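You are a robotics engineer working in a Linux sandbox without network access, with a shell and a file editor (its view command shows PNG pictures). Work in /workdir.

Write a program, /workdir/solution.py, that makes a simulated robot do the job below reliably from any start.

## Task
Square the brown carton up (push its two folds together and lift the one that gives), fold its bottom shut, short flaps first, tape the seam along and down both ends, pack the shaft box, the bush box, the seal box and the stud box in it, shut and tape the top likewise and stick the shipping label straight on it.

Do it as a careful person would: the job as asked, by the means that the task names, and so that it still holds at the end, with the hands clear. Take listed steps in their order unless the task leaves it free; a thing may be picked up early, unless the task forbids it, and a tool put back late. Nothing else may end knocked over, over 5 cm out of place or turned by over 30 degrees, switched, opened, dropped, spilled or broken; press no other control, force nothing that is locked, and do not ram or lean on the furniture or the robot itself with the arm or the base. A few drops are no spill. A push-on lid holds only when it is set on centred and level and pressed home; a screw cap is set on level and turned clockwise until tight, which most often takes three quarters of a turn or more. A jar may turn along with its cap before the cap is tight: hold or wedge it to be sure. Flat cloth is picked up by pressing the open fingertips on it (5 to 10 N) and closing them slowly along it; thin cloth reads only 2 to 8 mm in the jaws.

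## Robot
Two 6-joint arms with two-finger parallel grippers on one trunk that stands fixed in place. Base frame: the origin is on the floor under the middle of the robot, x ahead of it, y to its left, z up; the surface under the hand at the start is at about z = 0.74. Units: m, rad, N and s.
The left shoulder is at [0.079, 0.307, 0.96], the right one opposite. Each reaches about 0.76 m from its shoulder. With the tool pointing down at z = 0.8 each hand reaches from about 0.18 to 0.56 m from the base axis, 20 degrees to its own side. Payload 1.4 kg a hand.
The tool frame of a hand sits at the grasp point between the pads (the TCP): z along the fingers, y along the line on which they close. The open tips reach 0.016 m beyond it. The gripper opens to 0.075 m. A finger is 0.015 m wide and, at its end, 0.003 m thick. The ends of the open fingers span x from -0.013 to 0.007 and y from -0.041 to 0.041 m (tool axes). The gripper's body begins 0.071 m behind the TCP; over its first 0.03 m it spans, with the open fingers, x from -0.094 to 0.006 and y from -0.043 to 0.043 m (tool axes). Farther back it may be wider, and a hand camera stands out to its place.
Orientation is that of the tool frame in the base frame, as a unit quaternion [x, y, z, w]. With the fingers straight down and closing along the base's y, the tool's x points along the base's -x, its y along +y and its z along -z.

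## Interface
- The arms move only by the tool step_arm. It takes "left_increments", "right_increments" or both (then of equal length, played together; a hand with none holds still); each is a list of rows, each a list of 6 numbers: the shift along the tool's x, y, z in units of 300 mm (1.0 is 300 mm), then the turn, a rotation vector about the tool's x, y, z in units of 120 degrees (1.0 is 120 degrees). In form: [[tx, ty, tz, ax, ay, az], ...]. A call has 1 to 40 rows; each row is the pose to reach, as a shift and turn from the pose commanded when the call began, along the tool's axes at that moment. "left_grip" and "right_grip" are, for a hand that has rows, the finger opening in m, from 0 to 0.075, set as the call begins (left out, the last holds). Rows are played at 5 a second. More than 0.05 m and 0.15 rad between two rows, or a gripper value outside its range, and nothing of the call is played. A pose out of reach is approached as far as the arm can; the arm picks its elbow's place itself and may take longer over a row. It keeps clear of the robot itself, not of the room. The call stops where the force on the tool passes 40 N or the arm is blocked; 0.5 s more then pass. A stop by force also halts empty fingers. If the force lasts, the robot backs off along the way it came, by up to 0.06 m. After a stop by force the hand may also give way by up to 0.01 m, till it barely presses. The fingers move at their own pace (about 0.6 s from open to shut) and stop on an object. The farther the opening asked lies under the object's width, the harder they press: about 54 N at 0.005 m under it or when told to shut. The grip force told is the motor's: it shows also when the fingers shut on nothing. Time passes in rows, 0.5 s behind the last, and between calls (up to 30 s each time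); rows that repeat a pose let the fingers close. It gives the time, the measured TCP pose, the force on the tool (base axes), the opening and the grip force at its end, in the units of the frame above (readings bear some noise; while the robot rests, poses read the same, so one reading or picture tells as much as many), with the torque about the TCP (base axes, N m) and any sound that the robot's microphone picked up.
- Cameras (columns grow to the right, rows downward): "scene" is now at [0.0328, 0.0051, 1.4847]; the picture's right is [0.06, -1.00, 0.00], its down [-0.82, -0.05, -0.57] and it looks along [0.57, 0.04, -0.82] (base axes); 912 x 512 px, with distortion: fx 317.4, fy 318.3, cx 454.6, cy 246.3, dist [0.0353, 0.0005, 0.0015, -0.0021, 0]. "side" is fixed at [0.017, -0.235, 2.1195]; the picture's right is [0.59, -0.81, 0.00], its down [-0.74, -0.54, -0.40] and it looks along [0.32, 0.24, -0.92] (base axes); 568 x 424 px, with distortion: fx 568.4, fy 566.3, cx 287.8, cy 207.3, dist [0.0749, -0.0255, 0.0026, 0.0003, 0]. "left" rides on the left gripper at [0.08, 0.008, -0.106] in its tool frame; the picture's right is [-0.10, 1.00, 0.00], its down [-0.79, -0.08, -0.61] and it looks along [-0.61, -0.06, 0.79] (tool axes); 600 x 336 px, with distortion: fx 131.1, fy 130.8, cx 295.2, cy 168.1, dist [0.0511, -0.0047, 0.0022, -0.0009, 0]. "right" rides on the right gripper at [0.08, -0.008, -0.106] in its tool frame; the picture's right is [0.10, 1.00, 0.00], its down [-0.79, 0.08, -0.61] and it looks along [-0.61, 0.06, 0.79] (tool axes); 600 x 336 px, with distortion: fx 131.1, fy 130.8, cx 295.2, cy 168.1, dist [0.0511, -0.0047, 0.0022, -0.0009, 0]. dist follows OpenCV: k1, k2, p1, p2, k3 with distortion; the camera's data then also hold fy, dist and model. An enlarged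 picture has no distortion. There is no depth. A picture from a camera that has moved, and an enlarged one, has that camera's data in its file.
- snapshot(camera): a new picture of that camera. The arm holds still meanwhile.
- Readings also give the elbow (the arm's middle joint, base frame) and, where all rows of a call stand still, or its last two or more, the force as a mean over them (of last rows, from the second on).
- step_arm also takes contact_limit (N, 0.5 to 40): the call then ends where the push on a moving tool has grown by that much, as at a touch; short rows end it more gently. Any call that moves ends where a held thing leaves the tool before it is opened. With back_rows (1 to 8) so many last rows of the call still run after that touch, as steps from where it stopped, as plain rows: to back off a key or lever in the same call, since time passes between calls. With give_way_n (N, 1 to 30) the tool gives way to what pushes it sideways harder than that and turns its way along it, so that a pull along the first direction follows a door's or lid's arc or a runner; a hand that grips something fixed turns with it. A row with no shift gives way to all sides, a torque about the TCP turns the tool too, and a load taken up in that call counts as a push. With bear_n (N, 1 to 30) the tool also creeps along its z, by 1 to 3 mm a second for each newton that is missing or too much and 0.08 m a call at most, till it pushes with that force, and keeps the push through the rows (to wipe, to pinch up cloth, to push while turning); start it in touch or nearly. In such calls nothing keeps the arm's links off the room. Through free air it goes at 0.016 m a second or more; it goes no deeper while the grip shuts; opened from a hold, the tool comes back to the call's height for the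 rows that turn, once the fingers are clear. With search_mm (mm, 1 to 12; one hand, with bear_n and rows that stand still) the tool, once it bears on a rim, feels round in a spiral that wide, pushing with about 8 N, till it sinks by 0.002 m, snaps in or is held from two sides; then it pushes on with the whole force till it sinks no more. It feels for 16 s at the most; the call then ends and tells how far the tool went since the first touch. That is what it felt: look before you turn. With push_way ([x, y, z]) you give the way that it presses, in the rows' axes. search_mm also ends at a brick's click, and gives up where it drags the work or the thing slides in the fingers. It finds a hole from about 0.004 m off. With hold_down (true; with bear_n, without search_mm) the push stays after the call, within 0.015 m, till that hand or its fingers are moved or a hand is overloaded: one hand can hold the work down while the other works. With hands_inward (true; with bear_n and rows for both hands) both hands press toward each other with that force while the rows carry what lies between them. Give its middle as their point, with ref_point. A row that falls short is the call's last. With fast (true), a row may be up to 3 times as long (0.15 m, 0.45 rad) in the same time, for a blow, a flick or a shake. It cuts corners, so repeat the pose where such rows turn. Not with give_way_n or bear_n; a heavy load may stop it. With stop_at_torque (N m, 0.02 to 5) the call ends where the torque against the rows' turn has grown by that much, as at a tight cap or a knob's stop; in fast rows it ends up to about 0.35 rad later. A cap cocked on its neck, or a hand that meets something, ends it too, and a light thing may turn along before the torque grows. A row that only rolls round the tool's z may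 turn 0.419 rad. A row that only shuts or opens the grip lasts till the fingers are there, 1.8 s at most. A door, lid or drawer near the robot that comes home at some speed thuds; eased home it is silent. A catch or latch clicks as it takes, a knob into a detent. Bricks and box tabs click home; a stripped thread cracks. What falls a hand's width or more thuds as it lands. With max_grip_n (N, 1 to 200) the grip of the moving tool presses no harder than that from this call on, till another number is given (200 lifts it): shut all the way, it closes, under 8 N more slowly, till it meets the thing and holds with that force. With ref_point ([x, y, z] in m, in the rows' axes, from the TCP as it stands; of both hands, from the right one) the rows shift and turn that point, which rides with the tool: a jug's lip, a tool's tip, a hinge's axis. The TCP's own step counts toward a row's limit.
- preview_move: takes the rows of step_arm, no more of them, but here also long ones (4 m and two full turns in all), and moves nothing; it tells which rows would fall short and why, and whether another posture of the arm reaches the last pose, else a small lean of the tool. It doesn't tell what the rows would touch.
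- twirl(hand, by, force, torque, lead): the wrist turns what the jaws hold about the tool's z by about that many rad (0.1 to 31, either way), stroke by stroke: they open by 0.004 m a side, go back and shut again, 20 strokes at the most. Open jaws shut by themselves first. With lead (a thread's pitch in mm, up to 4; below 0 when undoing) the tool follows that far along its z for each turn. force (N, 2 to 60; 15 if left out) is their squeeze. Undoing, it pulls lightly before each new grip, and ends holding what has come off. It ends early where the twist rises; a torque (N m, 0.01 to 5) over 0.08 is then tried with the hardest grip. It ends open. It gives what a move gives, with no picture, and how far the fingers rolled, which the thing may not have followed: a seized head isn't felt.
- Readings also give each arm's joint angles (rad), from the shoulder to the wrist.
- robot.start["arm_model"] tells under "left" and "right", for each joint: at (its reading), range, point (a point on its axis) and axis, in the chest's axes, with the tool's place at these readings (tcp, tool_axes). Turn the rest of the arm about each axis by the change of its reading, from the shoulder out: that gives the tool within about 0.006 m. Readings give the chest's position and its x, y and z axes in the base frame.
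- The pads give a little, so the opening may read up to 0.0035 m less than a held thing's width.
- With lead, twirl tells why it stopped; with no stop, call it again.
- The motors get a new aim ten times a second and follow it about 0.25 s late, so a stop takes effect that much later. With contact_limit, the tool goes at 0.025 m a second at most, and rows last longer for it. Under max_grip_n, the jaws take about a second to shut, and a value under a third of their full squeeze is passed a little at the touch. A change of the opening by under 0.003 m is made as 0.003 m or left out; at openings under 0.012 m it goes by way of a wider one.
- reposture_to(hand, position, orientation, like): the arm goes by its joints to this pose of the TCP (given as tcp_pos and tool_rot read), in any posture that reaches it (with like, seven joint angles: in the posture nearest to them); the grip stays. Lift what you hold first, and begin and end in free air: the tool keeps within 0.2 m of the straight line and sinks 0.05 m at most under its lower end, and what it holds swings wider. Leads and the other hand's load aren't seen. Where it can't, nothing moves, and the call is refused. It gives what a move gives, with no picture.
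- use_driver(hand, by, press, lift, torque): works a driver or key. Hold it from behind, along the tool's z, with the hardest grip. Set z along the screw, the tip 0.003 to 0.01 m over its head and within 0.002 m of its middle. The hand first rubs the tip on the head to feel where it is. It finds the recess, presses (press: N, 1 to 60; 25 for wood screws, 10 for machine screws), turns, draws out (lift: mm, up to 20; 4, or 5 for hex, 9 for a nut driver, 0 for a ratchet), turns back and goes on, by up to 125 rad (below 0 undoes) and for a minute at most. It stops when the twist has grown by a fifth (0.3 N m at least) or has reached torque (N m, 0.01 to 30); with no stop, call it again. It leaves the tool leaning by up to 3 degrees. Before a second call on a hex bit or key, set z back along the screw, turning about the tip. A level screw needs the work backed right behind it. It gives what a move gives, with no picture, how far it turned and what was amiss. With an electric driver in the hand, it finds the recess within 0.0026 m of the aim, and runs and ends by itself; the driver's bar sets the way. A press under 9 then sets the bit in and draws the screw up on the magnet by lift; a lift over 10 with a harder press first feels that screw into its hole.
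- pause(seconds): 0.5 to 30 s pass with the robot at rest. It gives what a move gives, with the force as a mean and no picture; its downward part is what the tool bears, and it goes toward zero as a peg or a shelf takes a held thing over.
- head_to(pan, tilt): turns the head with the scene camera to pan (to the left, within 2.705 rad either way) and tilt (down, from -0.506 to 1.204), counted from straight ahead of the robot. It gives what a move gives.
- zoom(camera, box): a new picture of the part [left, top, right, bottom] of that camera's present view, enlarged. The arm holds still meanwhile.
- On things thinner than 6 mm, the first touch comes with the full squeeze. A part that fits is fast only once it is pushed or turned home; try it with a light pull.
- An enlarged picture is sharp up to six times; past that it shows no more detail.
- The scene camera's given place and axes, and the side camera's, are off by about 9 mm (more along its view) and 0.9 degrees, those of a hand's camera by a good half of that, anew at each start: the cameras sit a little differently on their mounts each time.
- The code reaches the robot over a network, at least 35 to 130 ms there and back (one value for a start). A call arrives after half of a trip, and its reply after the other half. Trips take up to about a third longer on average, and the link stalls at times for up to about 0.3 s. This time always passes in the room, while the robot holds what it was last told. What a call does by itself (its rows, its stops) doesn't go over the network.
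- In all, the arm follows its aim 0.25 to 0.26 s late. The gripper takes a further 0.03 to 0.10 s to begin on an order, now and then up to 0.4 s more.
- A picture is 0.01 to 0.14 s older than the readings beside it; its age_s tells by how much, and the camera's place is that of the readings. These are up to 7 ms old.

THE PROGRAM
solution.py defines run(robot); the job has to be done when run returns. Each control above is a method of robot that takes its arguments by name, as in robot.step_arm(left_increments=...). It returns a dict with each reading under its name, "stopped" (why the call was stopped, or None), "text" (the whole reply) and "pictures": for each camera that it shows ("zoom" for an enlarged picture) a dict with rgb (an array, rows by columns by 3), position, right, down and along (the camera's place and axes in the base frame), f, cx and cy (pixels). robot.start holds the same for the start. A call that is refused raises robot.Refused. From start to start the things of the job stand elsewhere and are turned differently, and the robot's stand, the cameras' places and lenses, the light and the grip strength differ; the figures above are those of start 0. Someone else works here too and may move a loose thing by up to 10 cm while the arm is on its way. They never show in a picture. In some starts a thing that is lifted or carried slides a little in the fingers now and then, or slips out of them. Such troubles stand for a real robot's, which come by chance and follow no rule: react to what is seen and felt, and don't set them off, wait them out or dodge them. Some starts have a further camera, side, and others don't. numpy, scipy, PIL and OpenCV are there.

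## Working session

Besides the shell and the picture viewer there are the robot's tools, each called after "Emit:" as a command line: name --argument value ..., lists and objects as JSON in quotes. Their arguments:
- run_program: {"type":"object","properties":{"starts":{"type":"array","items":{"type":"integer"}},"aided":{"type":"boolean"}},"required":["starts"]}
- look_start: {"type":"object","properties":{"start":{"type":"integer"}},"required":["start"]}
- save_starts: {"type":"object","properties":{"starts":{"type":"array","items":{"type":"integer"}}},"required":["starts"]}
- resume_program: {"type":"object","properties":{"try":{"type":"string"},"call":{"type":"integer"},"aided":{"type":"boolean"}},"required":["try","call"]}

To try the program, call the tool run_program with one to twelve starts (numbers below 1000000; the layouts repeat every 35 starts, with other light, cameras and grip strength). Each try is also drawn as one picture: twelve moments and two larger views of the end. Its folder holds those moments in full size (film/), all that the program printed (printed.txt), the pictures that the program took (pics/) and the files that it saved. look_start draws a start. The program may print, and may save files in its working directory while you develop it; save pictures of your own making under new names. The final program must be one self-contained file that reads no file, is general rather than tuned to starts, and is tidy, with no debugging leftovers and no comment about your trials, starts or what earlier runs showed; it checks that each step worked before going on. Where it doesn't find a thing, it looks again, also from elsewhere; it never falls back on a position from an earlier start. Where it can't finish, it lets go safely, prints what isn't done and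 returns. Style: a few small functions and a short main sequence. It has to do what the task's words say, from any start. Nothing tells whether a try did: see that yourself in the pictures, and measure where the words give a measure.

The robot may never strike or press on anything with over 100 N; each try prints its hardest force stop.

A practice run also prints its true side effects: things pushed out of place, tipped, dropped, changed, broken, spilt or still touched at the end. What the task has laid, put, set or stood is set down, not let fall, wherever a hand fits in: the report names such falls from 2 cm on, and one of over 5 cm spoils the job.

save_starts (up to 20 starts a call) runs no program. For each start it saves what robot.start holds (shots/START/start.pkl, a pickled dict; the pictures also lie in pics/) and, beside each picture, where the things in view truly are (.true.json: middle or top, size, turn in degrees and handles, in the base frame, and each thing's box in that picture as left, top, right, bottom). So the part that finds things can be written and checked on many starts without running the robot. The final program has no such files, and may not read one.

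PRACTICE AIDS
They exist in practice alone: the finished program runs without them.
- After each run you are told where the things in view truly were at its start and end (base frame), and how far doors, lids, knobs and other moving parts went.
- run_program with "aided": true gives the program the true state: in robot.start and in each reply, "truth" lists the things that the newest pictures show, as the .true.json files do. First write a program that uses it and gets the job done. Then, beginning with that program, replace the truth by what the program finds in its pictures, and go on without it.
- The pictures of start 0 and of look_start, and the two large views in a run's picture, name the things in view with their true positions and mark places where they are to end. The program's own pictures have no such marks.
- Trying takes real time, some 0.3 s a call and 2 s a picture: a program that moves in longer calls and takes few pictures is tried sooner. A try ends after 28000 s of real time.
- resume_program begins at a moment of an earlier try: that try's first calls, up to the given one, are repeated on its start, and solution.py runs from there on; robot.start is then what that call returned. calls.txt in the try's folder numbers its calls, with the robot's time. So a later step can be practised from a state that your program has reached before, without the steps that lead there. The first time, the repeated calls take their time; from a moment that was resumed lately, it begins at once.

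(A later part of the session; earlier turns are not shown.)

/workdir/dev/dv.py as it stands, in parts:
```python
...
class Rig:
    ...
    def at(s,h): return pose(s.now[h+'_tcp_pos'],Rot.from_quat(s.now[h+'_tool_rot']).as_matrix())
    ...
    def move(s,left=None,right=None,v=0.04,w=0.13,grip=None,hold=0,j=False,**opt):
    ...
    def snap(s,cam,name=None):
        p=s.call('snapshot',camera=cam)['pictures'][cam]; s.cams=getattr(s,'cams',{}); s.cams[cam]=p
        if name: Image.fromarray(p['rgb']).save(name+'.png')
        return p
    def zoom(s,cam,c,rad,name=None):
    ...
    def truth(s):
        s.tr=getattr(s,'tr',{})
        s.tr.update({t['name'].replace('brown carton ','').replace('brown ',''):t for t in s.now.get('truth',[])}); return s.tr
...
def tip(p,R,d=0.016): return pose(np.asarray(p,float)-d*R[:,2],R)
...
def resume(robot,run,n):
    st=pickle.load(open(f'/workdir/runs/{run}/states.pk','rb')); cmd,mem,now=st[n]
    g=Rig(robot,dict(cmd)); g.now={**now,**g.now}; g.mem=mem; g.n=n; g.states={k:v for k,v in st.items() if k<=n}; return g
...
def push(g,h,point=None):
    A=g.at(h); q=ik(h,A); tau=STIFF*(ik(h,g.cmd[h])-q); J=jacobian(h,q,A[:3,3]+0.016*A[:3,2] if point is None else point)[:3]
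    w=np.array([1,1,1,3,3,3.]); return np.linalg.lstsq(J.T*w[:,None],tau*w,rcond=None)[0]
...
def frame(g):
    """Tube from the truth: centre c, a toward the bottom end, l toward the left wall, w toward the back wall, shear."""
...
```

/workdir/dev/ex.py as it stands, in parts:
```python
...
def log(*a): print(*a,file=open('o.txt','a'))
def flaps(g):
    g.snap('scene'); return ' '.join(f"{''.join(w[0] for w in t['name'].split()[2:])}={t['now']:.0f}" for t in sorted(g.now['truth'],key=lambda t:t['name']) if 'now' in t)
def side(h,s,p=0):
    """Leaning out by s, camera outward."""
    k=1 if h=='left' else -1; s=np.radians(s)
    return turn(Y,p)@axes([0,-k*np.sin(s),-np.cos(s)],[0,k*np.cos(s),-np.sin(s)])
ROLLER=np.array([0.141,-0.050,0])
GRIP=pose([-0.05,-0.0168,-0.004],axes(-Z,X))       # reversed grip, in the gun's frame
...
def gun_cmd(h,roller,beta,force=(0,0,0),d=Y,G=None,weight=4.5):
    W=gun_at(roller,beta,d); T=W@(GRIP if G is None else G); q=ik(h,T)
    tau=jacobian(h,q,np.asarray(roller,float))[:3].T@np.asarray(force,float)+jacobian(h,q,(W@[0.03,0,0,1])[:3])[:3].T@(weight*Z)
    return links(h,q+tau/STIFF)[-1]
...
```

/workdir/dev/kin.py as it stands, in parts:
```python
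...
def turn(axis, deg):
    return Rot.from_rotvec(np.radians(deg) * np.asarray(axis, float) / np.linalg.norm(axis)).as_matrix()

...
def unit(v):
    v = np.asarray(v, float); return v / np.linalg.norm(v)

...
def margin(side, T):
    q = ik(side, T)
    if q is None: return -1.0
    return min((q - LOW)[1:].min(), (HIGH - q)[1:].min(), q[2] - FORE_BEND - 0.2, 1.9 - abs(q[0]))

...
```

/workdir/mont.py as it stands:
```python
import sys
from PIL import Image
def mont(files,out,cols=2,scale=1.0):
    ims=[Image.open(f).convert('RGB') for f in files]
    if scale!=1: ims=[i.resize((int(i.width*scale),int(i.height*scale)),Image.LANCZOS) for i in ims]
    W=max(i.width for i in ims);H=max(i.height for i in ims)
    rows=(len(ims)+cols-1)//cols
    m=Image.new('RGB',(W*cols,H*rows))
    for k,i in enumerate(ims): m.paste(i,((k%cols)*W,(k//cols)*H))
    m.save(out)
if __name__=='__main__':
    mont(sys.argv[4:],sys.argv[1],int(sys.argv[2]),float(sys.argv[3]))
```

View /workdir/v/a.png

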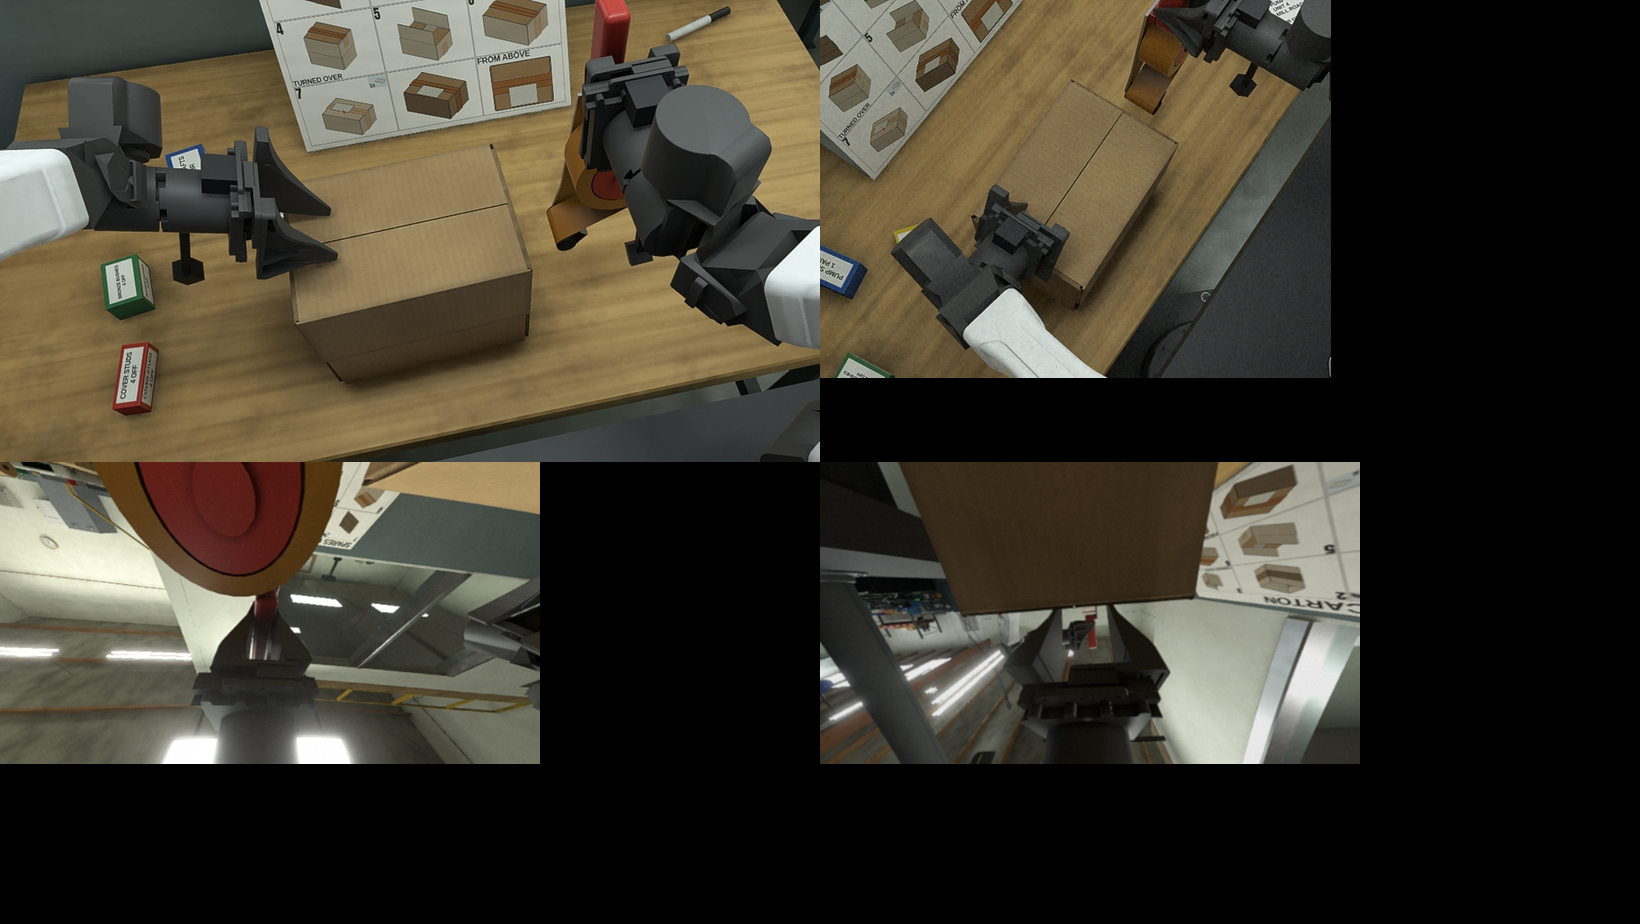

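```bash
cd /workdir; cat > solution.py <<'E'
import sys; sys.path.insert(0,'/workdir/dev')
from ex import *
def gun(g):
    g.snap('scene'); return [{k:v for k,v in t.items() if k not in('box','size','foot_top_z')} for t in g.now['truth'] if 'tape' in t['name']]
def run(robot):
    g=resume(robot,'053_start31',215); C=np.array([0.401,0.026,0.930]); off=np.array([0.005,-0.004,-0.014]); Rz=turn(Z,3); d=Rz@Y
    for i,(y,z,b,Fy,Fz) in enumerate(((-0.145,-0.055,0,0,0),(-0.137,-0.055,0,3,0),(-0.137,-0.055,0,5,0),(-0.137,-0.03,0,5,1),(-0.137,-0.005,0,5,1),(-0.131,0.009,0,4,-3),(-0.12,0.0125,-5,2,-5),(-0.08,0.0125,-10,2,-6),(-0.04,0.0125,-15,2,-6))):
        p=C+y*d+z*Z; r=g.move(right=gun_cmd('right',p-off,b,Fy*d+Fz*Z,d),v=0.008)
        W=g.at('right')@np.linalg.inv(GRIP); ro=(W@np.r_[ROLLER,1])[:3]+off
        log(i,g.n,((ro-p)*1000).round(),(push(g,'right',p)-4.5*Z).round(1),[v for k,v in r.items() if 'sound' in k],gun(g),frame(g)['c'])
        if i in(2,4,6,8): g.zoom('scene',C-0.1*Y,0.12,'a%d'%i)
    g.zoom('side',C-0.08*Y,0.12,'b'); log(r['text'][-500:])
    g.end()
E
```

```text
(no output)
```

Emit:
resume_program --try "053_start31" --call 215 --aided true

```text
start 31: the program ran to its end; ended at 707 s after 24 calls; force stops 0; side effects: spares carton back bottom is still touched; spares carton front bottom is still touched; sp gun is still touched; picture: runs/054_start31/film.png
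truly, at the start (base frame, m): brown carton middle [0.357, 0.168, 0.742], turned -90.0 degrees; shaft box middle [0.648, 0.315, 0.765], turned 13.0 degrees; brown carton inside top [0.313, 0.167, 0.828], turned -90.0 degrees; bush box middle [0.5, 0.406, 0.757], turned 10.0 degrees; seal box middle [0.57, 0.203, 0.753], turned 54.0 degrees; stud box middle [0.367, 0.39, 0.754], turned -4.0 degrees; shipping label middle [0.3, -0.462, 0.815], turned -118.0 degrees; brown carton back bottom flap middle [0.265, -0.003, 0.752], turned to 0.0 degrees (shut 90.0, open 0.0); brown carton back wall middle [0.359, -0.002, 0.752], turned to 178.0 degrees (shut 90.0, open 0.0); brown carton left bottom flap middle [0.267, 0.202, 0.749], turned to 0.0 degrees (shut 90.0, open 0.0); brown carton left wall middle [0.357, 0.203, 0.749], turned to 2.0 degrees (shut 90.0, open 0.0); brown carton back top flap middle [0.452, -0.001, 0.752], turned to 0.0 degrees (shut 90.0, open 0.0); brown carton front bottom flap middle [0.264, 0.167, 0.742], turned to 0.0 degrees (shut 90.0, open 0.0); brown carton left top flap middle [0.447, 0.204, 0.749], turned to 0.0 degrees (shut 90.0, open 0.0); brown carton front top flap middle [0.451, 0.168, 0.742], turned to 0.0 degrees (shut 90.0, open 0.0); red tape gun middle [0.48, -0.273, 0.769], turned 5.0 degrees
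truly, at the end (base frame, m): brown carton middle [0.315, 0.023, 0.876], turned -87.0 degrees; shaft box middle [0.648, 0.315, 0.765], turned 13.0 degrees; brown carton inside top [0.402, 0.028, 0.921], turned -87.0 degrees; bush box middle [0.5, 0.406, 0.757], turned 10.0 degrees; seal box middle [0.57, 0.203, 0.753], turned 54.0 degrees; stud box middle [0.366, 0.389, 0.754], turned -4.0 degrees; shipping label middle [0.3, -0.462, 0.815], turned -118.0 degrees; brown carton left bottom flap middle [0.397, 0.106, 0.921], turned to 92.9 degrees (shut 90.0, open 0.0); brown carton left wall middle [0.395, 0.15, 0.876], turned to 89.7 degrees (shut 90.0, open 0.0); red tape gun middle [0.407, -0.014, 1.09], turned -86.0 degrees; brown carton back bottom flap middle [0.445, 0.03, 0.927], turned to 90.5 degrees (shut 90.0, open 0.0); brown carton front bottom flap middle [0.358, 0.026, 0.927], turned to 90.4 degrees (shut 90.0, open 0.0); brown carton back wall middle [0.489, 0.032, 0.876], turned to 90.3 degrees (shut 90.0, open 0.0); brown carton left top flap middle [0.395, 0.149, 0.787], turned to 0.2 degrees (shut 90.0, open 0.0); brown carton right bottom flap middle [0.406, -0.051, 0.919], turned to 95.4 degrees (shut 90.0, open 0.0); brown carton front top flap middle [0.316, 0.023, 0.783], turned to 1.6 degrees (shut 90.0, open 0.0)
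truly, parts that move: brown carton back bottom flap turns from 90 (shut) to 0 (open) degrees: 0 at the start, 0 to 90.5 on the way, 90.5 at the end; brown carton back wall turns from 90 (shut) to 0 (open) degrees: 178 at the start, 90.3 to 178 on the way, 90.3 at the end; brown carton left bottom flap turns from 90 (shut) to 0 (open) degrees: 0 at the start, 0 to 92.9 on the way, 92.9 at the end; brown carton left wall turns from 90 (shut) to 0 (open) degrees: 2 at the start, 2 to 89.7 on the way, 89.7 at the end; brown carton back top flap turns from 90 (shut) to 0 (open) degrees: 0 at the start, 0 to 0 on the way, 0 at the end; brown carton front bottom flap turns from 90 (shut) to 0 (open) degrees: 0 at the start, 0 to 90.4 on the way, 90.4 at the end; brown carton left top flap turns from 90 (shut) to 0 (open) degrees: 0 at the start, 0 to 0.3 on the way, 0.2 at the end; brown carton front top flap turns from 90 (shut) to 0 (open) degrees: 0 at the start, 0 to 1.9 on the way, 1.6 at the end
```

```bash
cd /workdir; rm -f v/a.png; R=$(ls -d runs/* | tail -1); echo $R; cat $R/o.txt; python3 mont.py v/a.png 3 0.65 $R/{a2,a4,a6,a8,b}.png
```

```text
runs/054_start31
0 216 [3. 2. 3.] [-2.3 -0.9  1.2] [] [{'name': 'red tape gun', 'centre': [0.413, -0.168, 1.019], 'yaw': -113.0, 'tilt': 89, 'handles': [[0.413, -0.148, 1.112]]}] [0.3993 0.0259 0.876 ]
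1 218 [2. 9. 4.] [-1.2  1.5  0.5] [] [{'name': 'red tape gun', 'centre': [0.412, -0.158, 1.019], 'yaw': -131.0, 'tilt': 89, 'handles': [[0.413, -0.139, 1.112]]}] [0.401  0.0256 0.876 ]
2 220 [ 2. 10.  5.] [-1.2  3.4  0.4] [] [{'name': 'red tape gun', 'centre': [0.412, -0.157, 1.019], 'yaw': -122.0, 'tilt': 89, 'handles': [[0.412, -0.138, 1.112]]}] [0.401  0.0256 0.8763]
3 223 [ 7. 14.  9.] [-4.2  2.8  3.2] [] [{'name': 'red tape gun', 'centre': [0.414, -0.155, 1.047], 'yaw': -76.0, 'tilt': 90, 'handles': [[0.413, -0.137, 1.141]]}] [0.4001 0.0291 0.8787]
4 225 [ 8. 15. 11.] [-4.   2.8  2.6] [] [{'name': 'red tape gun', 'centre': [0.415, -0.153, 1.076], 'yaw': 7.0, 'tilt': 91, 'handles': [[0.412, -0.136, 1.169]]}] [0.4001 0.0277 0.8765]
5 228 [-5. 41.  5.] [-1.6 -0.8 -0.5] [] [{'name': 'red tape gun', 'centre': [0.41, -0.126, 1.079], 'yaw': 113.0, 'tilt': 89, 'handles': [[0.409, -0.114, 1.173]]}] [0.4003 0.0288 0.876 ]
6 230 [-2. 25. -2.] [-1.9 -1.1 -2.4] [] [{'name': 'red tape gun', 'centre': [0.41, -0.114, 1.085], 'yaw': -96.0, 'tilt': 89, 'handles': [[0.409, -0.089, 1.177]]}] [0.4003 0.0288 0.876 ]
7 233 [-0. 18. -3.] [-1.8 -0.1 -3.8] [] [{'name': 'red tape gun', 'centre': [0.41, -0.068, 1.089], 'yaw': -88.0, 'tilt': 89, 'handles': [[0.407, -0.034, 1.177]]}] [0.4003 0.0288 0.876 ]
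8 235 [-1. 18. -4.] [-0.8  0.1 -4.2] [] [{'name': 'red tape gun', 'centre': [0.407, -0.014, 1.09], 'yaw': -86.0, 'tilt': 90, 'handles': [[0.404, 0.028, 1.175]]}] [0.4003 0.0288 0.876 ]
58]
right_tool_rot: [-0.105, 0.698, -0.048, 0.707]
right_ft_force: [-3.2, -6.1, -2.9]
right_ft_torque: [0.08, 0.04, 0.08]
right_opening: 0.0217
right_gripper_force: 52.6
right_joint angles: [1.066, 0.056, 0.0, 1.897, -0.387, 2.555, -0.222]
right_elbow: [0.0772, -0.2699, 1.2238]
right joints allow a turn about the tool's z of: [2.269, -1.745]
chest position: [-0.0002, -0.0001, 0.9601]
chest axes: [[1.0, 0.0, 0.0002], [0.0, 1.0, 0.0], [-0.0002, 0.0, 1.0]]
head pan, tilt: [-0.213, 1.098]
heard: rip
```

View /workdir/v/a.png

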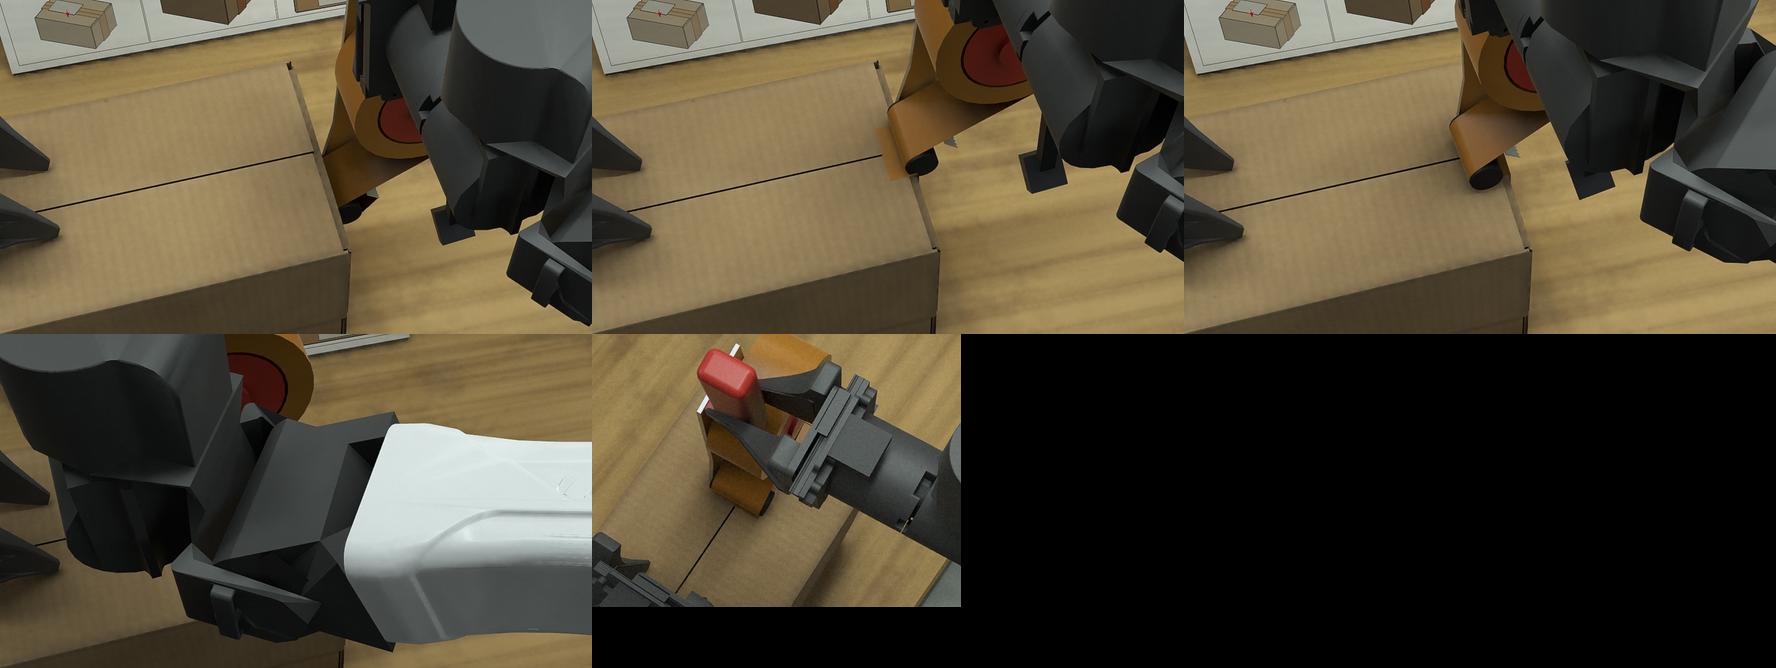

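```bash
cd /workdir
cat > solution.py <<'E'
import sys; sys.path.insert(0,'/workdir/dev')
from ex import *
def run(robot):
    g=resume(robot,'054_start31',235); C=np.array([0.401,0.028,0.930]); off=np.array([0.005,-0.004,-0.014]); Rz=turn(Z,3); d=Rz@Y
    RL=turn(Z,3)@side('left',65)
    g.move(left=[tip(C+[0,0.07,0.01],RL)],v=0.005); log(flaps(g)); g.move(left=[tip(C+[0,0.07,0.06],RL)],v=0.01); log(flaps(g))
    for i,(y,z,b,Fy,Fz) in enumerate(((-0.02,0.0125,-15,0,-1),(-0.02,0.02,-15,0,0),(-0.02,0.04,-15,0,0),(-0.01,0.06,-15,0,1),(-0.01,0.06,0,0,1),(-0.01,0.06,15,0,1),(-0.01,0.06,30,0,1),(-0.01,0.06,45,0,1),(-0.0,0.07,45,0,1),(-0.06,0.09,45,0,0))):
        p=C+y*d+z*Z; r=g.move(right=gun_cmd('right',p-off,b,Fy*d+Fz*Z,d),v=0.008,w=0.06)
        W=g.at('right')@np.linalg.inv(GRIP); ro=(W@np.r_[ROLLER,1])[:3]+off
        log(i,g.n,((ro-p)*1000).round(),(push(g,'right',p)-4.5*Z).round(1),r.get('heard'),flaps(g),frame(g)['c'])
        if i in(3,5,7,9): g.zoom('scene',C-0.05*Y,0.12,'a%d'%i); g.zoom('side',C-0.05*Y,0.12,'b%d'%i)
    g.end()
E
```

```text
(no output)
```

Emit:
resume_program --try "054_start31" --call 235 --aided true

```text
start 31: the program ran to its end; ended at 729 s after 33 calls; force stops 0; side effects: sp gun is still touched; picture: runs/055_start31/film.png
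truly, at the start (base frame, m): brown carton middle [0.357, 0.168, 0.742], turned -90.0 degrees; shaft box middle [0.648, 0.315, 0.765], turned 13.0 degrees; brown carton inside top [0.313, 0.167, 0.828], turned -90.0 degrees; bush box middle [0.5, 0.406, 0.757], turned 10.0 degrees; seal box middle [0.57, 0.203, 0.753], turned 54.0 degrees; stud box middle [0.367, 0.39, 0.754], turned -4.0 degrees; shipping label middle [0.3, -0.462, 0.815], turned -118.0 degrees; brown carton back bottom flap middle [0.265, -0.003, 0.752], turned to 0.0 degrees (shut 90.0, open 0.0); brown carton back wall middle [0.359, -0.002, 0.752], turned to 178.0 degrees (shut 90.0, open 0.0); brown carton left bottom flap middle [0.267, 0.202, 0.749], turned to 0.0 degrees (shut 90.0, open 0.0); brown carton left wall middle [0.357, 0.203, 0.749], turned to 2.0 degrees (shut 90.0, open 0.0); brown carton back top flap middle [0.452, -0.001, 0.752], turned to 0.0 degrees (shut 90.0, open 0.0); brown carton front bottom flap middle [0.264, 0.167, 0.742], turned to 0.0 degrees (shut 90.0, open 0.0); brown carton left top flap middle [0.447, 0.204, 0.749], turned to 0.0 degrees (shut 90.0, open 0.0); brown carton front top flap middle [0.451, 0.168, 0.742], turned to 0.0 degrees (shut 90.0, open 0.0); red tape gun middle [0.48, -0.273, 0.769], turned 5.0 degrees
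truly, at the end (base frame, m): brown carton middle [0.315, 0.023, 0.876], turned -87.0 degrees; shaft box middle [0.648, 0.315, 0.765], turned 13.0 degrees; brown carton inside top [0.402, 0.028, 0.921], turned -87.0 degrees; bush box middle [0.5, 0.406, 0.757], turned 10.0 degrees; stud box middle [0.366, 0.389, 0.754], turned -4.0 degrees; shipping label middle [0.3, -0.462, 0.815], turned -118.0 degrees; brown carton left bottom flap middle [0.397, 0.106, 0.921], turned to 92.9 degrees (shut 90.0, open 0.0); red tape gun middle [0.411, -0.16, 1.084], turned 95.0 degrees; brown carton back bottom flap middle [0.445, 0.03, 0.927], turned to 90.5 degrees (shut 90.0, open 0.0); brown carton front bottom flap middle [0.358, 0.026, 0.927], turned to 90.4 degrees (shut 90.0, open 0.0); brown carton left wall middle [0.395, 0.15, 0.876], turned to 89.7 degrees (shut 90.0, open 0.0); brown carton back wall middle [0.489, 0.032, 0.876], turned to 90.3 degrees (shut 90.0, open 0.0); brown carton right bottom flap middle [0.406, -0.051, 0.919], turned to 95.4 degrees (shut 90.0, open 0.0); brown carton left top flap middle [0.395, 0.149, 0.787], turned to 0.2 degrees (shut 90.0, open 0.0); brown carton right wall middle [0.409, -0.094, 0.876], turned to 89.7 degrees (shut 90.0, open 0.0); brown carton front top flap middle [0.316, 0.023, 0.783], turned to 1.6 degrees (shut 90.0, open 0.0)
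truly, parts that move: brown carton back bottom flap turns from 90 (shut) to 0 (open) degrees: 0 at the start, 0 to 90.5 on the way, 90.5 at the end; brown carton back wall turns from 90 (shut) to 0 (open) degrees: 178 at the start, 90.3 to 178 on the way, 90.3 at the end; brown carton left bottom flap turns from 90 (shut) to 0 (open) degrees: 0 at the start, 0 to 92.9 on the way, 92.9 at the end; brown carton left wall turns from 90 (shut) to 0 (open) degrees: 2 at the start, 2 to 89.7 on the way, 89.7 at the end; brown carton back top flap turns from 90 (shut) to 0 (open) degrees: 0 at the start, 0 to 0 on the way, 0 at the end; brown carton front bottom flap turns from 90 (shut) to 0 (open) degrees: 0 at the start, 0 to 90.4 on the way, 90.4 at the end; brown carton left top flap turns from 90 (shut) to 0 (open) degrees: 0 at the start, 0 to 0.3 on the way, 0.2 at the end; brown carton front top flap turns from 90 (shut) to 0 (open) degrees: 0 at the start, 0 to 1.7 on the way, 1.6 at the end
```

```bash
cd /workdir; rm -f v/a.png; R=$(ls -d runs/* | tail -1); echo $R; cat $R/o.txt; python3 mont.py v/a.png 4 0.55 $R/{a3,a5,a7,a9,b3,b5,b7,b9}.png
```

```text
runs/055_start31
bbf=90 bw=90 fbf=90 ftf=2 lbf=93 ltf=0 lw=90 rbf=95
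bbf=90 bw=90 fbf=90 lbf=93 ltf=0 lw=90 rbf=95 rw=90
0 240 [-1.  2. -4.] [-0.2 -0.4 -0.2] None bbf=90 bw=90 fbf=90 lbf=93 ltf=0 lw=90 rbf=95 rw=90 [0.402  0.0285 0.876 ]
1 242 [ 2.  3. -2.] [-1.6 -0.4  1. ] None bbf=90 bw=90 fbf=90 lbf=93 ltf=0 lw=90 rbf=95 rw=90 [0.402  0.0285 0.876 ]
2 244 [ 3.  3. -3.] [-2.  -0.4  1.3] None bbf=90 bw=90 fbf=90 lbf=93 ltf=0 lw=90 rbf=95 rw=90 [0.402  0.0285 0.876 ]
3 246 [3. 4. 7.] [-0.7 -0.3 -0.1] None bbf=90 bw=90 fbf=90 lbf=93 ltf=0 lw=90 rbf=95 rw=90 [0.402  0.0285 0.876 ]
4 251 [ 5.  9. 10.] [-1.3 -0.8  0.3] None bbf=90 bw=90 fbf=90 ftf=2 lbf=93 ltf=0 lw=90 rbf=95 rw=90 [0.402  0.0285 0.876 ]
5 253 [ 6. 10. 16.] [-1.5 -1.3  0.1] None bbf=90 bw=90 fbf=90 ftf=2 lbf=93 ltf=0 lw=90 rbf=95 rw=90 [0.402  0.0285 0.876 ]
6 257 [ 6. 11. 18.] [-2.3 -2.5  0.8] None bbf=90 bw=90 fbf=90 ftf=2 lbf=93 ltf=0 lw=90 rbf=95 rw=90 [0.402  0.0285 0.876 ]
7 259 [ 7.  8. 24.] [-3.  -3.5  0.7] None bbf=90 bw=90 fbf=90 ftf=2 lbf=93 ltf=0 lw=90 rbf=95 rw=90 [0.402  0.0285 0.876 ]
8 263 [ 6.  8. 26.] [-2.2 -2.8  0.1] None bbf=90 bw=90 fbf=90 ftf=2 lbf=93 ltf=0 lw=90 rbf=95 rw=90 [0.402  0.0285 0.876 ]
9 265 [3. 3. 3.] [-3.1 -3.8  0.8] None bbf=90 bw=90 fbf=90 ftf=2 lbf=93 ltf=0 lw=90 rbf=95 rw=90 [0.402  0.0285 0.876 ]
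```

View /workdir/v/a.png

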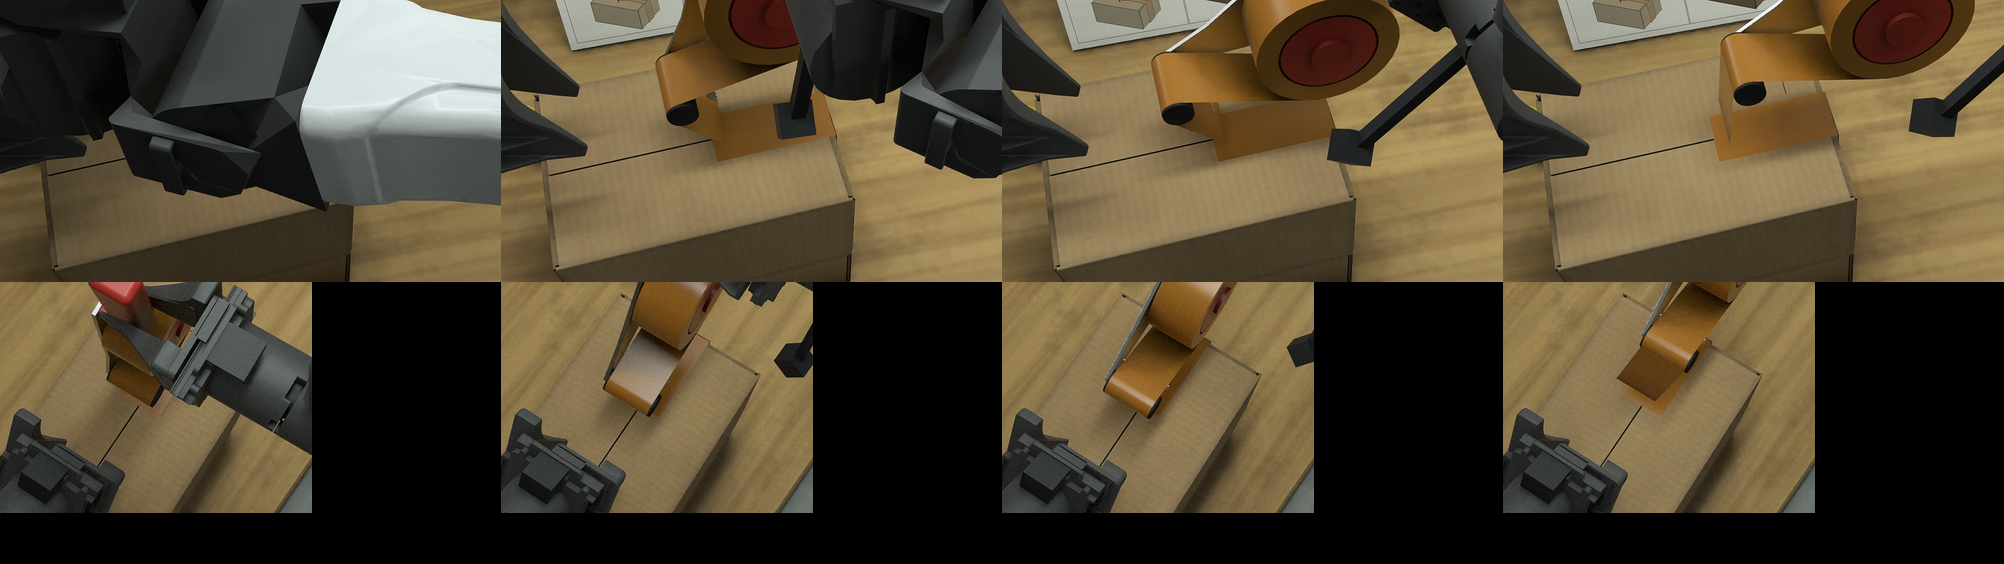

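```bash
cd /workdir; cat > solution.py <<'E'
import sys; sys.path.insert(0,'/workdir/dev')
from ex import *
def run(robot):
    g=resume(robot,'055_start31',240); C=np.array([0.402,0.028,0.930]); off=np.array([0.005,-0.002,-0.016]); Rz=turn(Z,3); d=Rz@Y
    RL=turn(Z,3)@side('left',70)
    g.move(left=[tip(C+[0,0.15,0.05],side('left',60)),tip(C+0.15*d-0.08*Z,RL)],right=gun_cmd('right',C-0.02*d+0.03*Z-off,-15,d=d),grip={'left':0.075})
    g.move(left=tip(C+0.124*d-0.09*Z,RL),v=0.01)
    g.move(left=tip(C+0.0*d-0.09*Z,RL),right=gun_cmd('right',C-0.14*d+0.03*Z-off,-15,d=d),v=0.01)
    g.move(left=[tip(C+0.1*d-0.09*Z,RL),tip([0.42,0.36,0.86],side('left',40))]); g.snap('scene'); f=frame(g); C=f['c']+0.054*Z; d=f['l']; log(g.n,C,d)
    for i,(y,z,b,Fy,Fz) in enumerate(((-0.03,0.0125,-15,0,-2),(0.02,0.0125,-25,0,-2),(0.07,0.0125,-35,0,-3),(0.11,0.0125,-50,0,-3))):
        p=C+y*d+z*Z; r=g.move(right=gun_cmd('right',p-off,b,Fy*d+Fz*Z,d),v=0.008,w=0.06)
        W=g.at('right')@np.linalg.inv(GRIP); ro=(W@np.r_[ROLLER,1])[:3]+off
        log(i,g.n,((ro-p)*1000).round(),(push(g,'right',p)-4.5*Z).round(1),r.get('heard'),flaps(g),frame(g)['c'],g.truth()['red tape gun']['centre'],W[:3,3])
        if i in(1,3): g.zoom('scene',C,0.15,'a%d'%i); g.zoom('side',C,0.15,'b%d'%i)
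    g.end()
E
python3 - <<'E'
import sys; sys.path.insert(0,'/workdir/dev')
from ex import *
C=np.array([0.408,-0.095,0.946])
for y,z,b in ((0.11,0.0125,-50),(0.137,0,-50),(0.137,-0.055,-50),(0.137,-0.055,-20)): print(margin('right',gun_cmd('right',C+[0,y,z],b)))
C=np.array([0.402,0.028,0.930]);print(margin('left',tip(C+[0,0.15,0.05],side('left',60))),margin('left',tip(C+[0,0.15,-0.08],side('left',70))),margin('left',tip([0.42,0.36,0.86],side('left',40))))
E
```

```text
0.3386435178219145
0.3201955840114574
0.3201955840114574
0.4082158949864412
0.252074115281123 0.2025626605876747 0.008299168372293053
```

Emit:
resume_program --try "055_start31" --call 240 --aided true

```text
start 31: the program ran to its end; ended at 732 s after 18 calls; force stops 0; side effects: sp gun is still touched; picture: runs/056_start31/film.png
truly, at the start (base frame, m): brown carton middle [0.357, 0.168, 0.742], turned -90.0 degrees; shaft box middle [0.648, 0.315, 0.765], turned 13.0 degrees; brown carton inside top [0.313, 0.167, 0.828], turned -90.0 degrees; bush box middle [0.5, 0.406, 0.757], turned 10.0 degrees; seal box middle [0.57, 0.203, 0.753], turned 54.0 degrees; stud box middle [0.367, 0.39, 0.754], turned -4.0 degrees; shipping label middle [0.3, -0.462, 0.815], turned -118.0 degrees; brown carton back bottom flap middle [0.265, -0.003, 0.752], turned to 0.0 degrees (shut 90.0, open 0.0); brown carton back wall middle [0.359, -0.002, 0.752], turned to 178.0 degrees (shut 90.0, open 0.0); brown carton left bottom flap middle [0.267, 0.202, 0.749], turned to 0.0 degrees (shut 90.0, open 0.0); brown carton left wall middle [0.357, 0.203, 0.749], turned to 2.0 degrees (shut 90.0, open 0.0); brown carton back top flap middle [0.452, -0.001, 0.752], turned to 0.0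 degrees (shut 90.0, open 0.0); brown carton front bottom flap middle [0.264, 0.167, 0.742], turned to 0.0 degrees (shut 90.0, open 0.0); brown carton left top flap middle [0.447, 0.204, 0.749], turned to 0.0 degrees (shut 90.0, open 0.0); brown carton front top flap middle [0.451, 0.168, 0.742], turned to 0.0 degrees (shut 90.0, open 0.0); red tape gun middle [0.48, -0.273, 0.769], turned 5.0 degrees
truly, at the end (base frame, m): brown carton middle [0.321, -0.097, 0.876], turned -87.0 degrees; shaft box middle [0.648, 0.315, 0.765], turned 13.0 degrees; brown carton inside top [0.408, -0.093, 0.921], turned -87.0 degrees; bush box middle [0.5, 0.406, 0.757], turned 10.0 degrees; seal box middle [0.57, 0.203, 0.753], turned 54.0 degrees; stud box middle [0.366, 0.389, 0.754], turned -4.0 degrees; shipping label middle [0.3, -0.462, 0.815], turned -118.0 degrees; red tape gun middle [0.411, 0.095, 1.067], turned -88.0 degrees; brown carton left bottom flap middle [0.404, -0.014, 0.921], turned to 92.9 degrees (shut 90.0, open 0.0); brown carton left wall middle [0.402, 0.029, 0.876], turned to 89.7 degrees (shut 90.0, open 0.0); brown carton back bottom flap middle [0.452, -0.091, 0.927], turned to 90.4 degrees (shut 90.0, open 0.0); brown carton front bottom flap middle [0.365, -0.095, 0.927], turned to 90.4 degrees (shut 90.0, open 0.0); brown carton left top flap middle [0.402, 0.028, 0.787], turned to 0.2 degrees (shut 90.0, open 0.0); brown carton back wall middle [0.495, -0.089, 0.876], turned to 90.3 degrees (shut 90.0, open 0.0); brown carton right bottom flap middle [0.412, -0.172, 0.919], turned to 95.4 degrees (shut 90.0, open 0.0); brown carton front top flap middle [0.322, -0.097, 0.783], turned to 1.5 degrees (shut 90.0, open 0.0)
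truly, parts that move: brown carton back bottom flap turns from 90 (shut) to 0 (open) degrees: 0 at the start, 0 to 90.5 on the way, 90.4 at the end; brown carton back wall turns from 90 (shut) to 0 (open) degrees: 178 at the start, 90.3 to 178 on the way, 90.3 at the end; brown carton left bottom flap turns from 90 (shut) to 0 (open) degrees: 0 at the start, 0 to 92.9 on the way, 92.9 at the end; brown carton left wall turns from 90 (shut) to 0 (open) degrees: 2 at the start, 2 to 89.7 on the way, 89.7 at the end; brown carton back top flap turns from 90 (shut) to 0 (open) degrees: 0 at the start, 0 to 0 on the way, 0 at the end; brown carton front bottom flap turns from 90 (shut) to 0 (open) degrees: 0 at the start, 0 to 90.4 on the way, 90.4 at the end; brown carton left top flap turns from 90 (shut) to 0 (open) degrees: 0 at the start, 0 to 0.2 on the way, 0.2 at the end; brown carton front top flap turns from 90 (shut) to 0 (open) degrees: 0 at the start, 0 to 1.6 on the way, 1.5 at the end
```

```bash
cd /workdir; rm -f v/a.png; R=$(ls -d runs/* | tail -1); echo $R; cat $R/o.txt; python3 mont.py v/a.png 2 0.7 $R/{a1,a3,b1,b3}.png
```

```text
runs/056_start31
245 [ 0.4068 -0.0922  0.93  ] [-0.031   0.9995  0.    ]
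0 246 [-2.  2. -6.] [-0.8 -0.4 -0.5] None bbf=90 bw=90 fbf=90 ftf=2 lbf=93 ltf=0 lw=90 rbf=95 [ 0.4068 -0.0922  0.876 ] [0.41, -0.132, 1.091] [ 0.4029 -0.1282  1.1016]
1 248 [-2. -2. -9.] [-0.7  0.1  0.1] None bbf=90 bw=90 fbf=90 ftf=2 lbf=93 ltf=0 lw=90 rbf=95 [ 0.4068 -0.0922  0.876 ] [0.409, -0.06, 1.089] [ 0.4005 -0.0558  1.0984]
2 253 [ -1.   2. -11.] [-0.7  0.4 -0.2] None bbf=90 bw=90 fbf=90 ftf=2 lbf=93 ltf=0 lw=90 rbf=95 rw=90 [ 0.408  -0.0925  0.876 ] [0.41, 0.017, 1.083] [0.3994 0.0213 1.0917]
3 255 [  2.   7. -14.] [-0.7  0.9 -0.4] snap bbf=90 bw=90 fbf=90 ftf=2 lbf=93 ltf=0 lw=90 rbf=95 [ 0.4068 -0.0922  0.876 ] [0.411, 0.095, 1.067] [0.3983 0.0987 1.0761]
```

View /workdir/v/a.png

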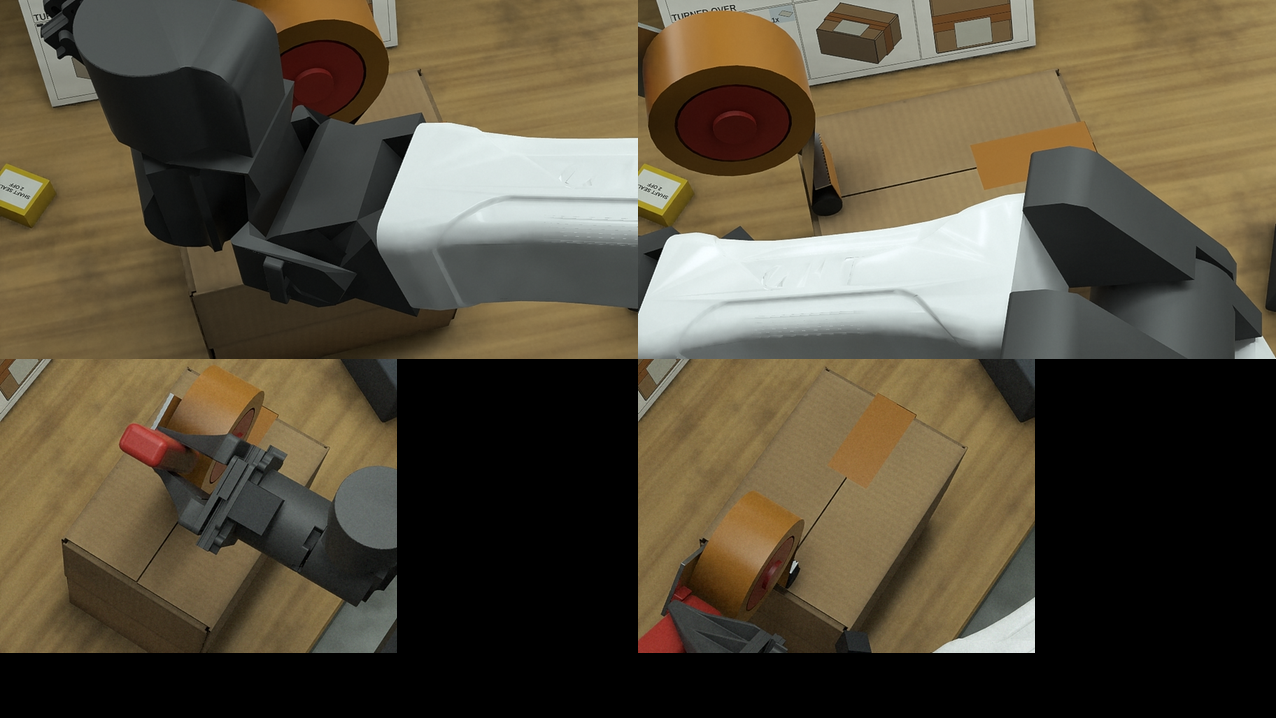

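```bash
cd /workdir
cat >> dev/ex.py <<'E'
def roller(g,h='right'): return (g.at(h)@np.linalg.inv(GRIP)@np.r_[ROLLER,1])[:3]
def roll(g,p,b,n,F,d=Y,h='right',**opt):
    """Roller to p, keeping its measured place along n and pushing that way with F."""
    p=np.array(p,float); n=unit(n)
    if F: p=p+n*((roller(g,h)-p)@n)
    return g.move(**{h:gun_cmd(h,p,b,F*n,d)},v=0.008,w=0.06,**opt)
E
cat > solution.py <<'E'
import sys; sys.path.insert(0,'/workdir/dev')
from ex import *
def run(robot):
    g=resume(robot,'056_start31',245); C=np.array([0.407,-0.092,0.930]); d=unit([-0.04,1,0]); off=np.array([0.009,-0.003,-0.009])
    steps=[(-0.03,0.0125,-15,-Z,0),(-0.03,0.0125,-15,-Z,4),(0.02,0.0125,-25,-Z,4),(0.07,0.0125,-35,-Z,4),(0.10,0.0125,-50,-Z,4),(0.115,0.0125,-55,-Z,3),(0.135,0.006,-55,-Z,0),(0.138,-0.008,-55,-d,0),(0.137,-0.008,-55,-d,1.5),(0.137,-0.03,-55,-d,1.5),(0.137,-0.055,-55,-d,1.5),(0.137,-0.055,-45,-d,1),(0.137,-0.055,-35,-d,1),(0.137,-0.055,-25,-d,1),(0.16,-0.055,-25,-d,0),(0.17,0.02,-10,-d,0)]
    for i,(y,z,b,n,F) in enumerate(steps):
        p=C+y*d+z*Z; r=roll(g,p-off,b,n,F,d); g.snap('scene'); W=g.at('right')@np.linalg.inv(GRIP)
        log(i,g.n,((roller(g)+off-p)*1000).round(),(push(g,'right',p)-4.5*Z).round(1),r.get('heard'),frame(g)['c'],((g.truth()['red tape gun']['centre']-W[:3,3])*1000).round())
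        if i in(5,10,13,15): g.zoom('side',C+0.08*d,0.12,'b%d'%i)
    g.zoom('left',C+0.12*d-0.03*Z,0.12,'a')
    g.end()
E
```

```text
(no output)
```

Emit:
resume_program --try "056_start31" --call 245 --aided true

```text
start 31: the program ran to its end; ended at 752 s after 39 calls; force stops 0; side effects: sp gun is still touched; picture: runs/057_start31/film.png
truly, at the start (base frame, m): brown carton middle [0.357, 0.168, 0.742], turned -90.0 degrees; shaft box middle [0.648, 0.315, 0.765], turned 13.0 degrees; brown carton inside top [0.313, 0.167, 0.828], turned -90.0 degrees; bush box middle [0.5, 0.406, 0.757], turned 10.0 degrees; seal box middle [0.57, 0.203, 0.753], turned 54.0 degrees; stud box middle [0.367, 0.39, 0.754], turned -4.0 degrees; shipping label middle [0.3, -0.462, 0.815], turned -118.0 degrees; brown carton back bottom flap middle [0.265, -0.003, 0.752], turned to 0.0 degrees (shut 90.0, open 0.0); brown carton back wall middle [0.359, -0.002, 0.752], turned to 178.0 degrees (shut 90.0, open 0.0); brown carton left bottom flap middle [0.267, 0.202, 0.749], turned to 0.0 degrees (shut 90.0, open 0.0); brown carton left wall middle [0.357, 0.203, 0.749], turned to 2.0 degrees (shut 90.0, open 0.0); brown carton back top flap middle [0.452, -0.001, 0.752], turned to 0.0 degrees (shut 90.0, open 0.0); brown carton front bottom flap middle [0.264, 0.167, 0.742], turned to 0.0 degrees (shut 90.0, open 0.0); brown carton left top flap middle [0.447, 0.204, 0.749], turned to 0.0 degrees (shut 90.0, open 0.0); brown carton front top flap middle [0.451, 0.168, 0.742], turned to 0.0 degrees (shut 90.0, open 0.0); red tape gun middle [0.48, -0.273, 0.769], turned 5.0 degrees
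truly, at the end (base frame, m): brown carton middle [0.323, -0.155, 0.876], turned -87.0 degrees; shaft box middle [0.648, 0.315, 0.765], turned 13.0 degrees; brown carton inside top [0.41, -0.151, 0.921], turned -87.0 degrees; bush box middle [0.5, 0.406, 0.757], turned 10.0 degrees; seal box middle [0.57, 0.203, 0.753], turned 54.0 degrees; stud box middle [0.366, 0.389, 0.754], turned -4.0 degrees; shipping label middle [0.3, -0.462, 0.815], turned -118.0 degrees; red tape gun middle [0.401, 0.057, 1.09], turned -88.0 degrees; brown carton left bottom flap middle [0.406, -0.073, 0.921], turned to 92.6 degrees (shut 90.0, open 0.0); brown carton left wall middle [0.405, -0.03, 0.876], turned to 89.7 degrees (shut 90.0, open 0.0); brown carton back bottom flap middle [0.454, -0.15, 0.927], turned to 90.4 degrees (shut 90.0, open 0.0); brown carton front bottom flap middle [0.366, -0.153, 0.927], turned to 90.4 degrees (shut 90.0, open 0.0); brown carton back wall middle [0.497, -0.148, 0.876], turned to 90.3 degrees (shut 90.0, open 0.0); brown carton left top flap middle [0.405, -0.03, 0.787], turned to 0.2 degrees (shut 90.0, open 0.0); brown carton right bottom flap middle [0.414, -0.23, 0.919], turned to 95.3 degrees (shut 90.0, open 0.0); brown carton back top flap middle [0.496, -0.148, 0.783], turned to 1.3 degrees (shut 90.0, open 0.0)
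truly, parts that move: brown carton back bottom flap turns from 90 (shut) to 0 (open) degrees: 0 at the start, 0 to 90.5 on the way, 90.4 at the end; brown carton back wall turns from 90 (shut) to 0 (open) degrees: 178 at the start, 90.3 to 178 on the way, 90.3 at the end; brown carton left bottom flap turns from 90 (shut) to 0 (open) degrees: 0 at the start, 0 to 92.9 on the way, 92.6 at the end; brown carton left wall turns from 90 (shut) to 0 (open) degrees: 2 at the start, 2 to 89.7 on the way, 89.7 at the end; brown carton back top flap turns from 90 (shut) to 0 (open) degrees: 0 at the start, 0 to 1.3 on the way, 1.3 at the end; brown carton front bottom flap turns from 90 (shut) to 0 (open) degrees: 0 at the start, 0 to 90.4 on the way, 90.4 at the end; brown carton left top flap turns from 90 (shut) to 0 (open) degrees: 0 at the start, 0 to 0.2 on the way, 0.2 at the end; brown carton front top flap turns from 90 (shut) to 0 (open) degrees: 0 at the start, 0 to 1.6 on the way, 1.3 at the end
```

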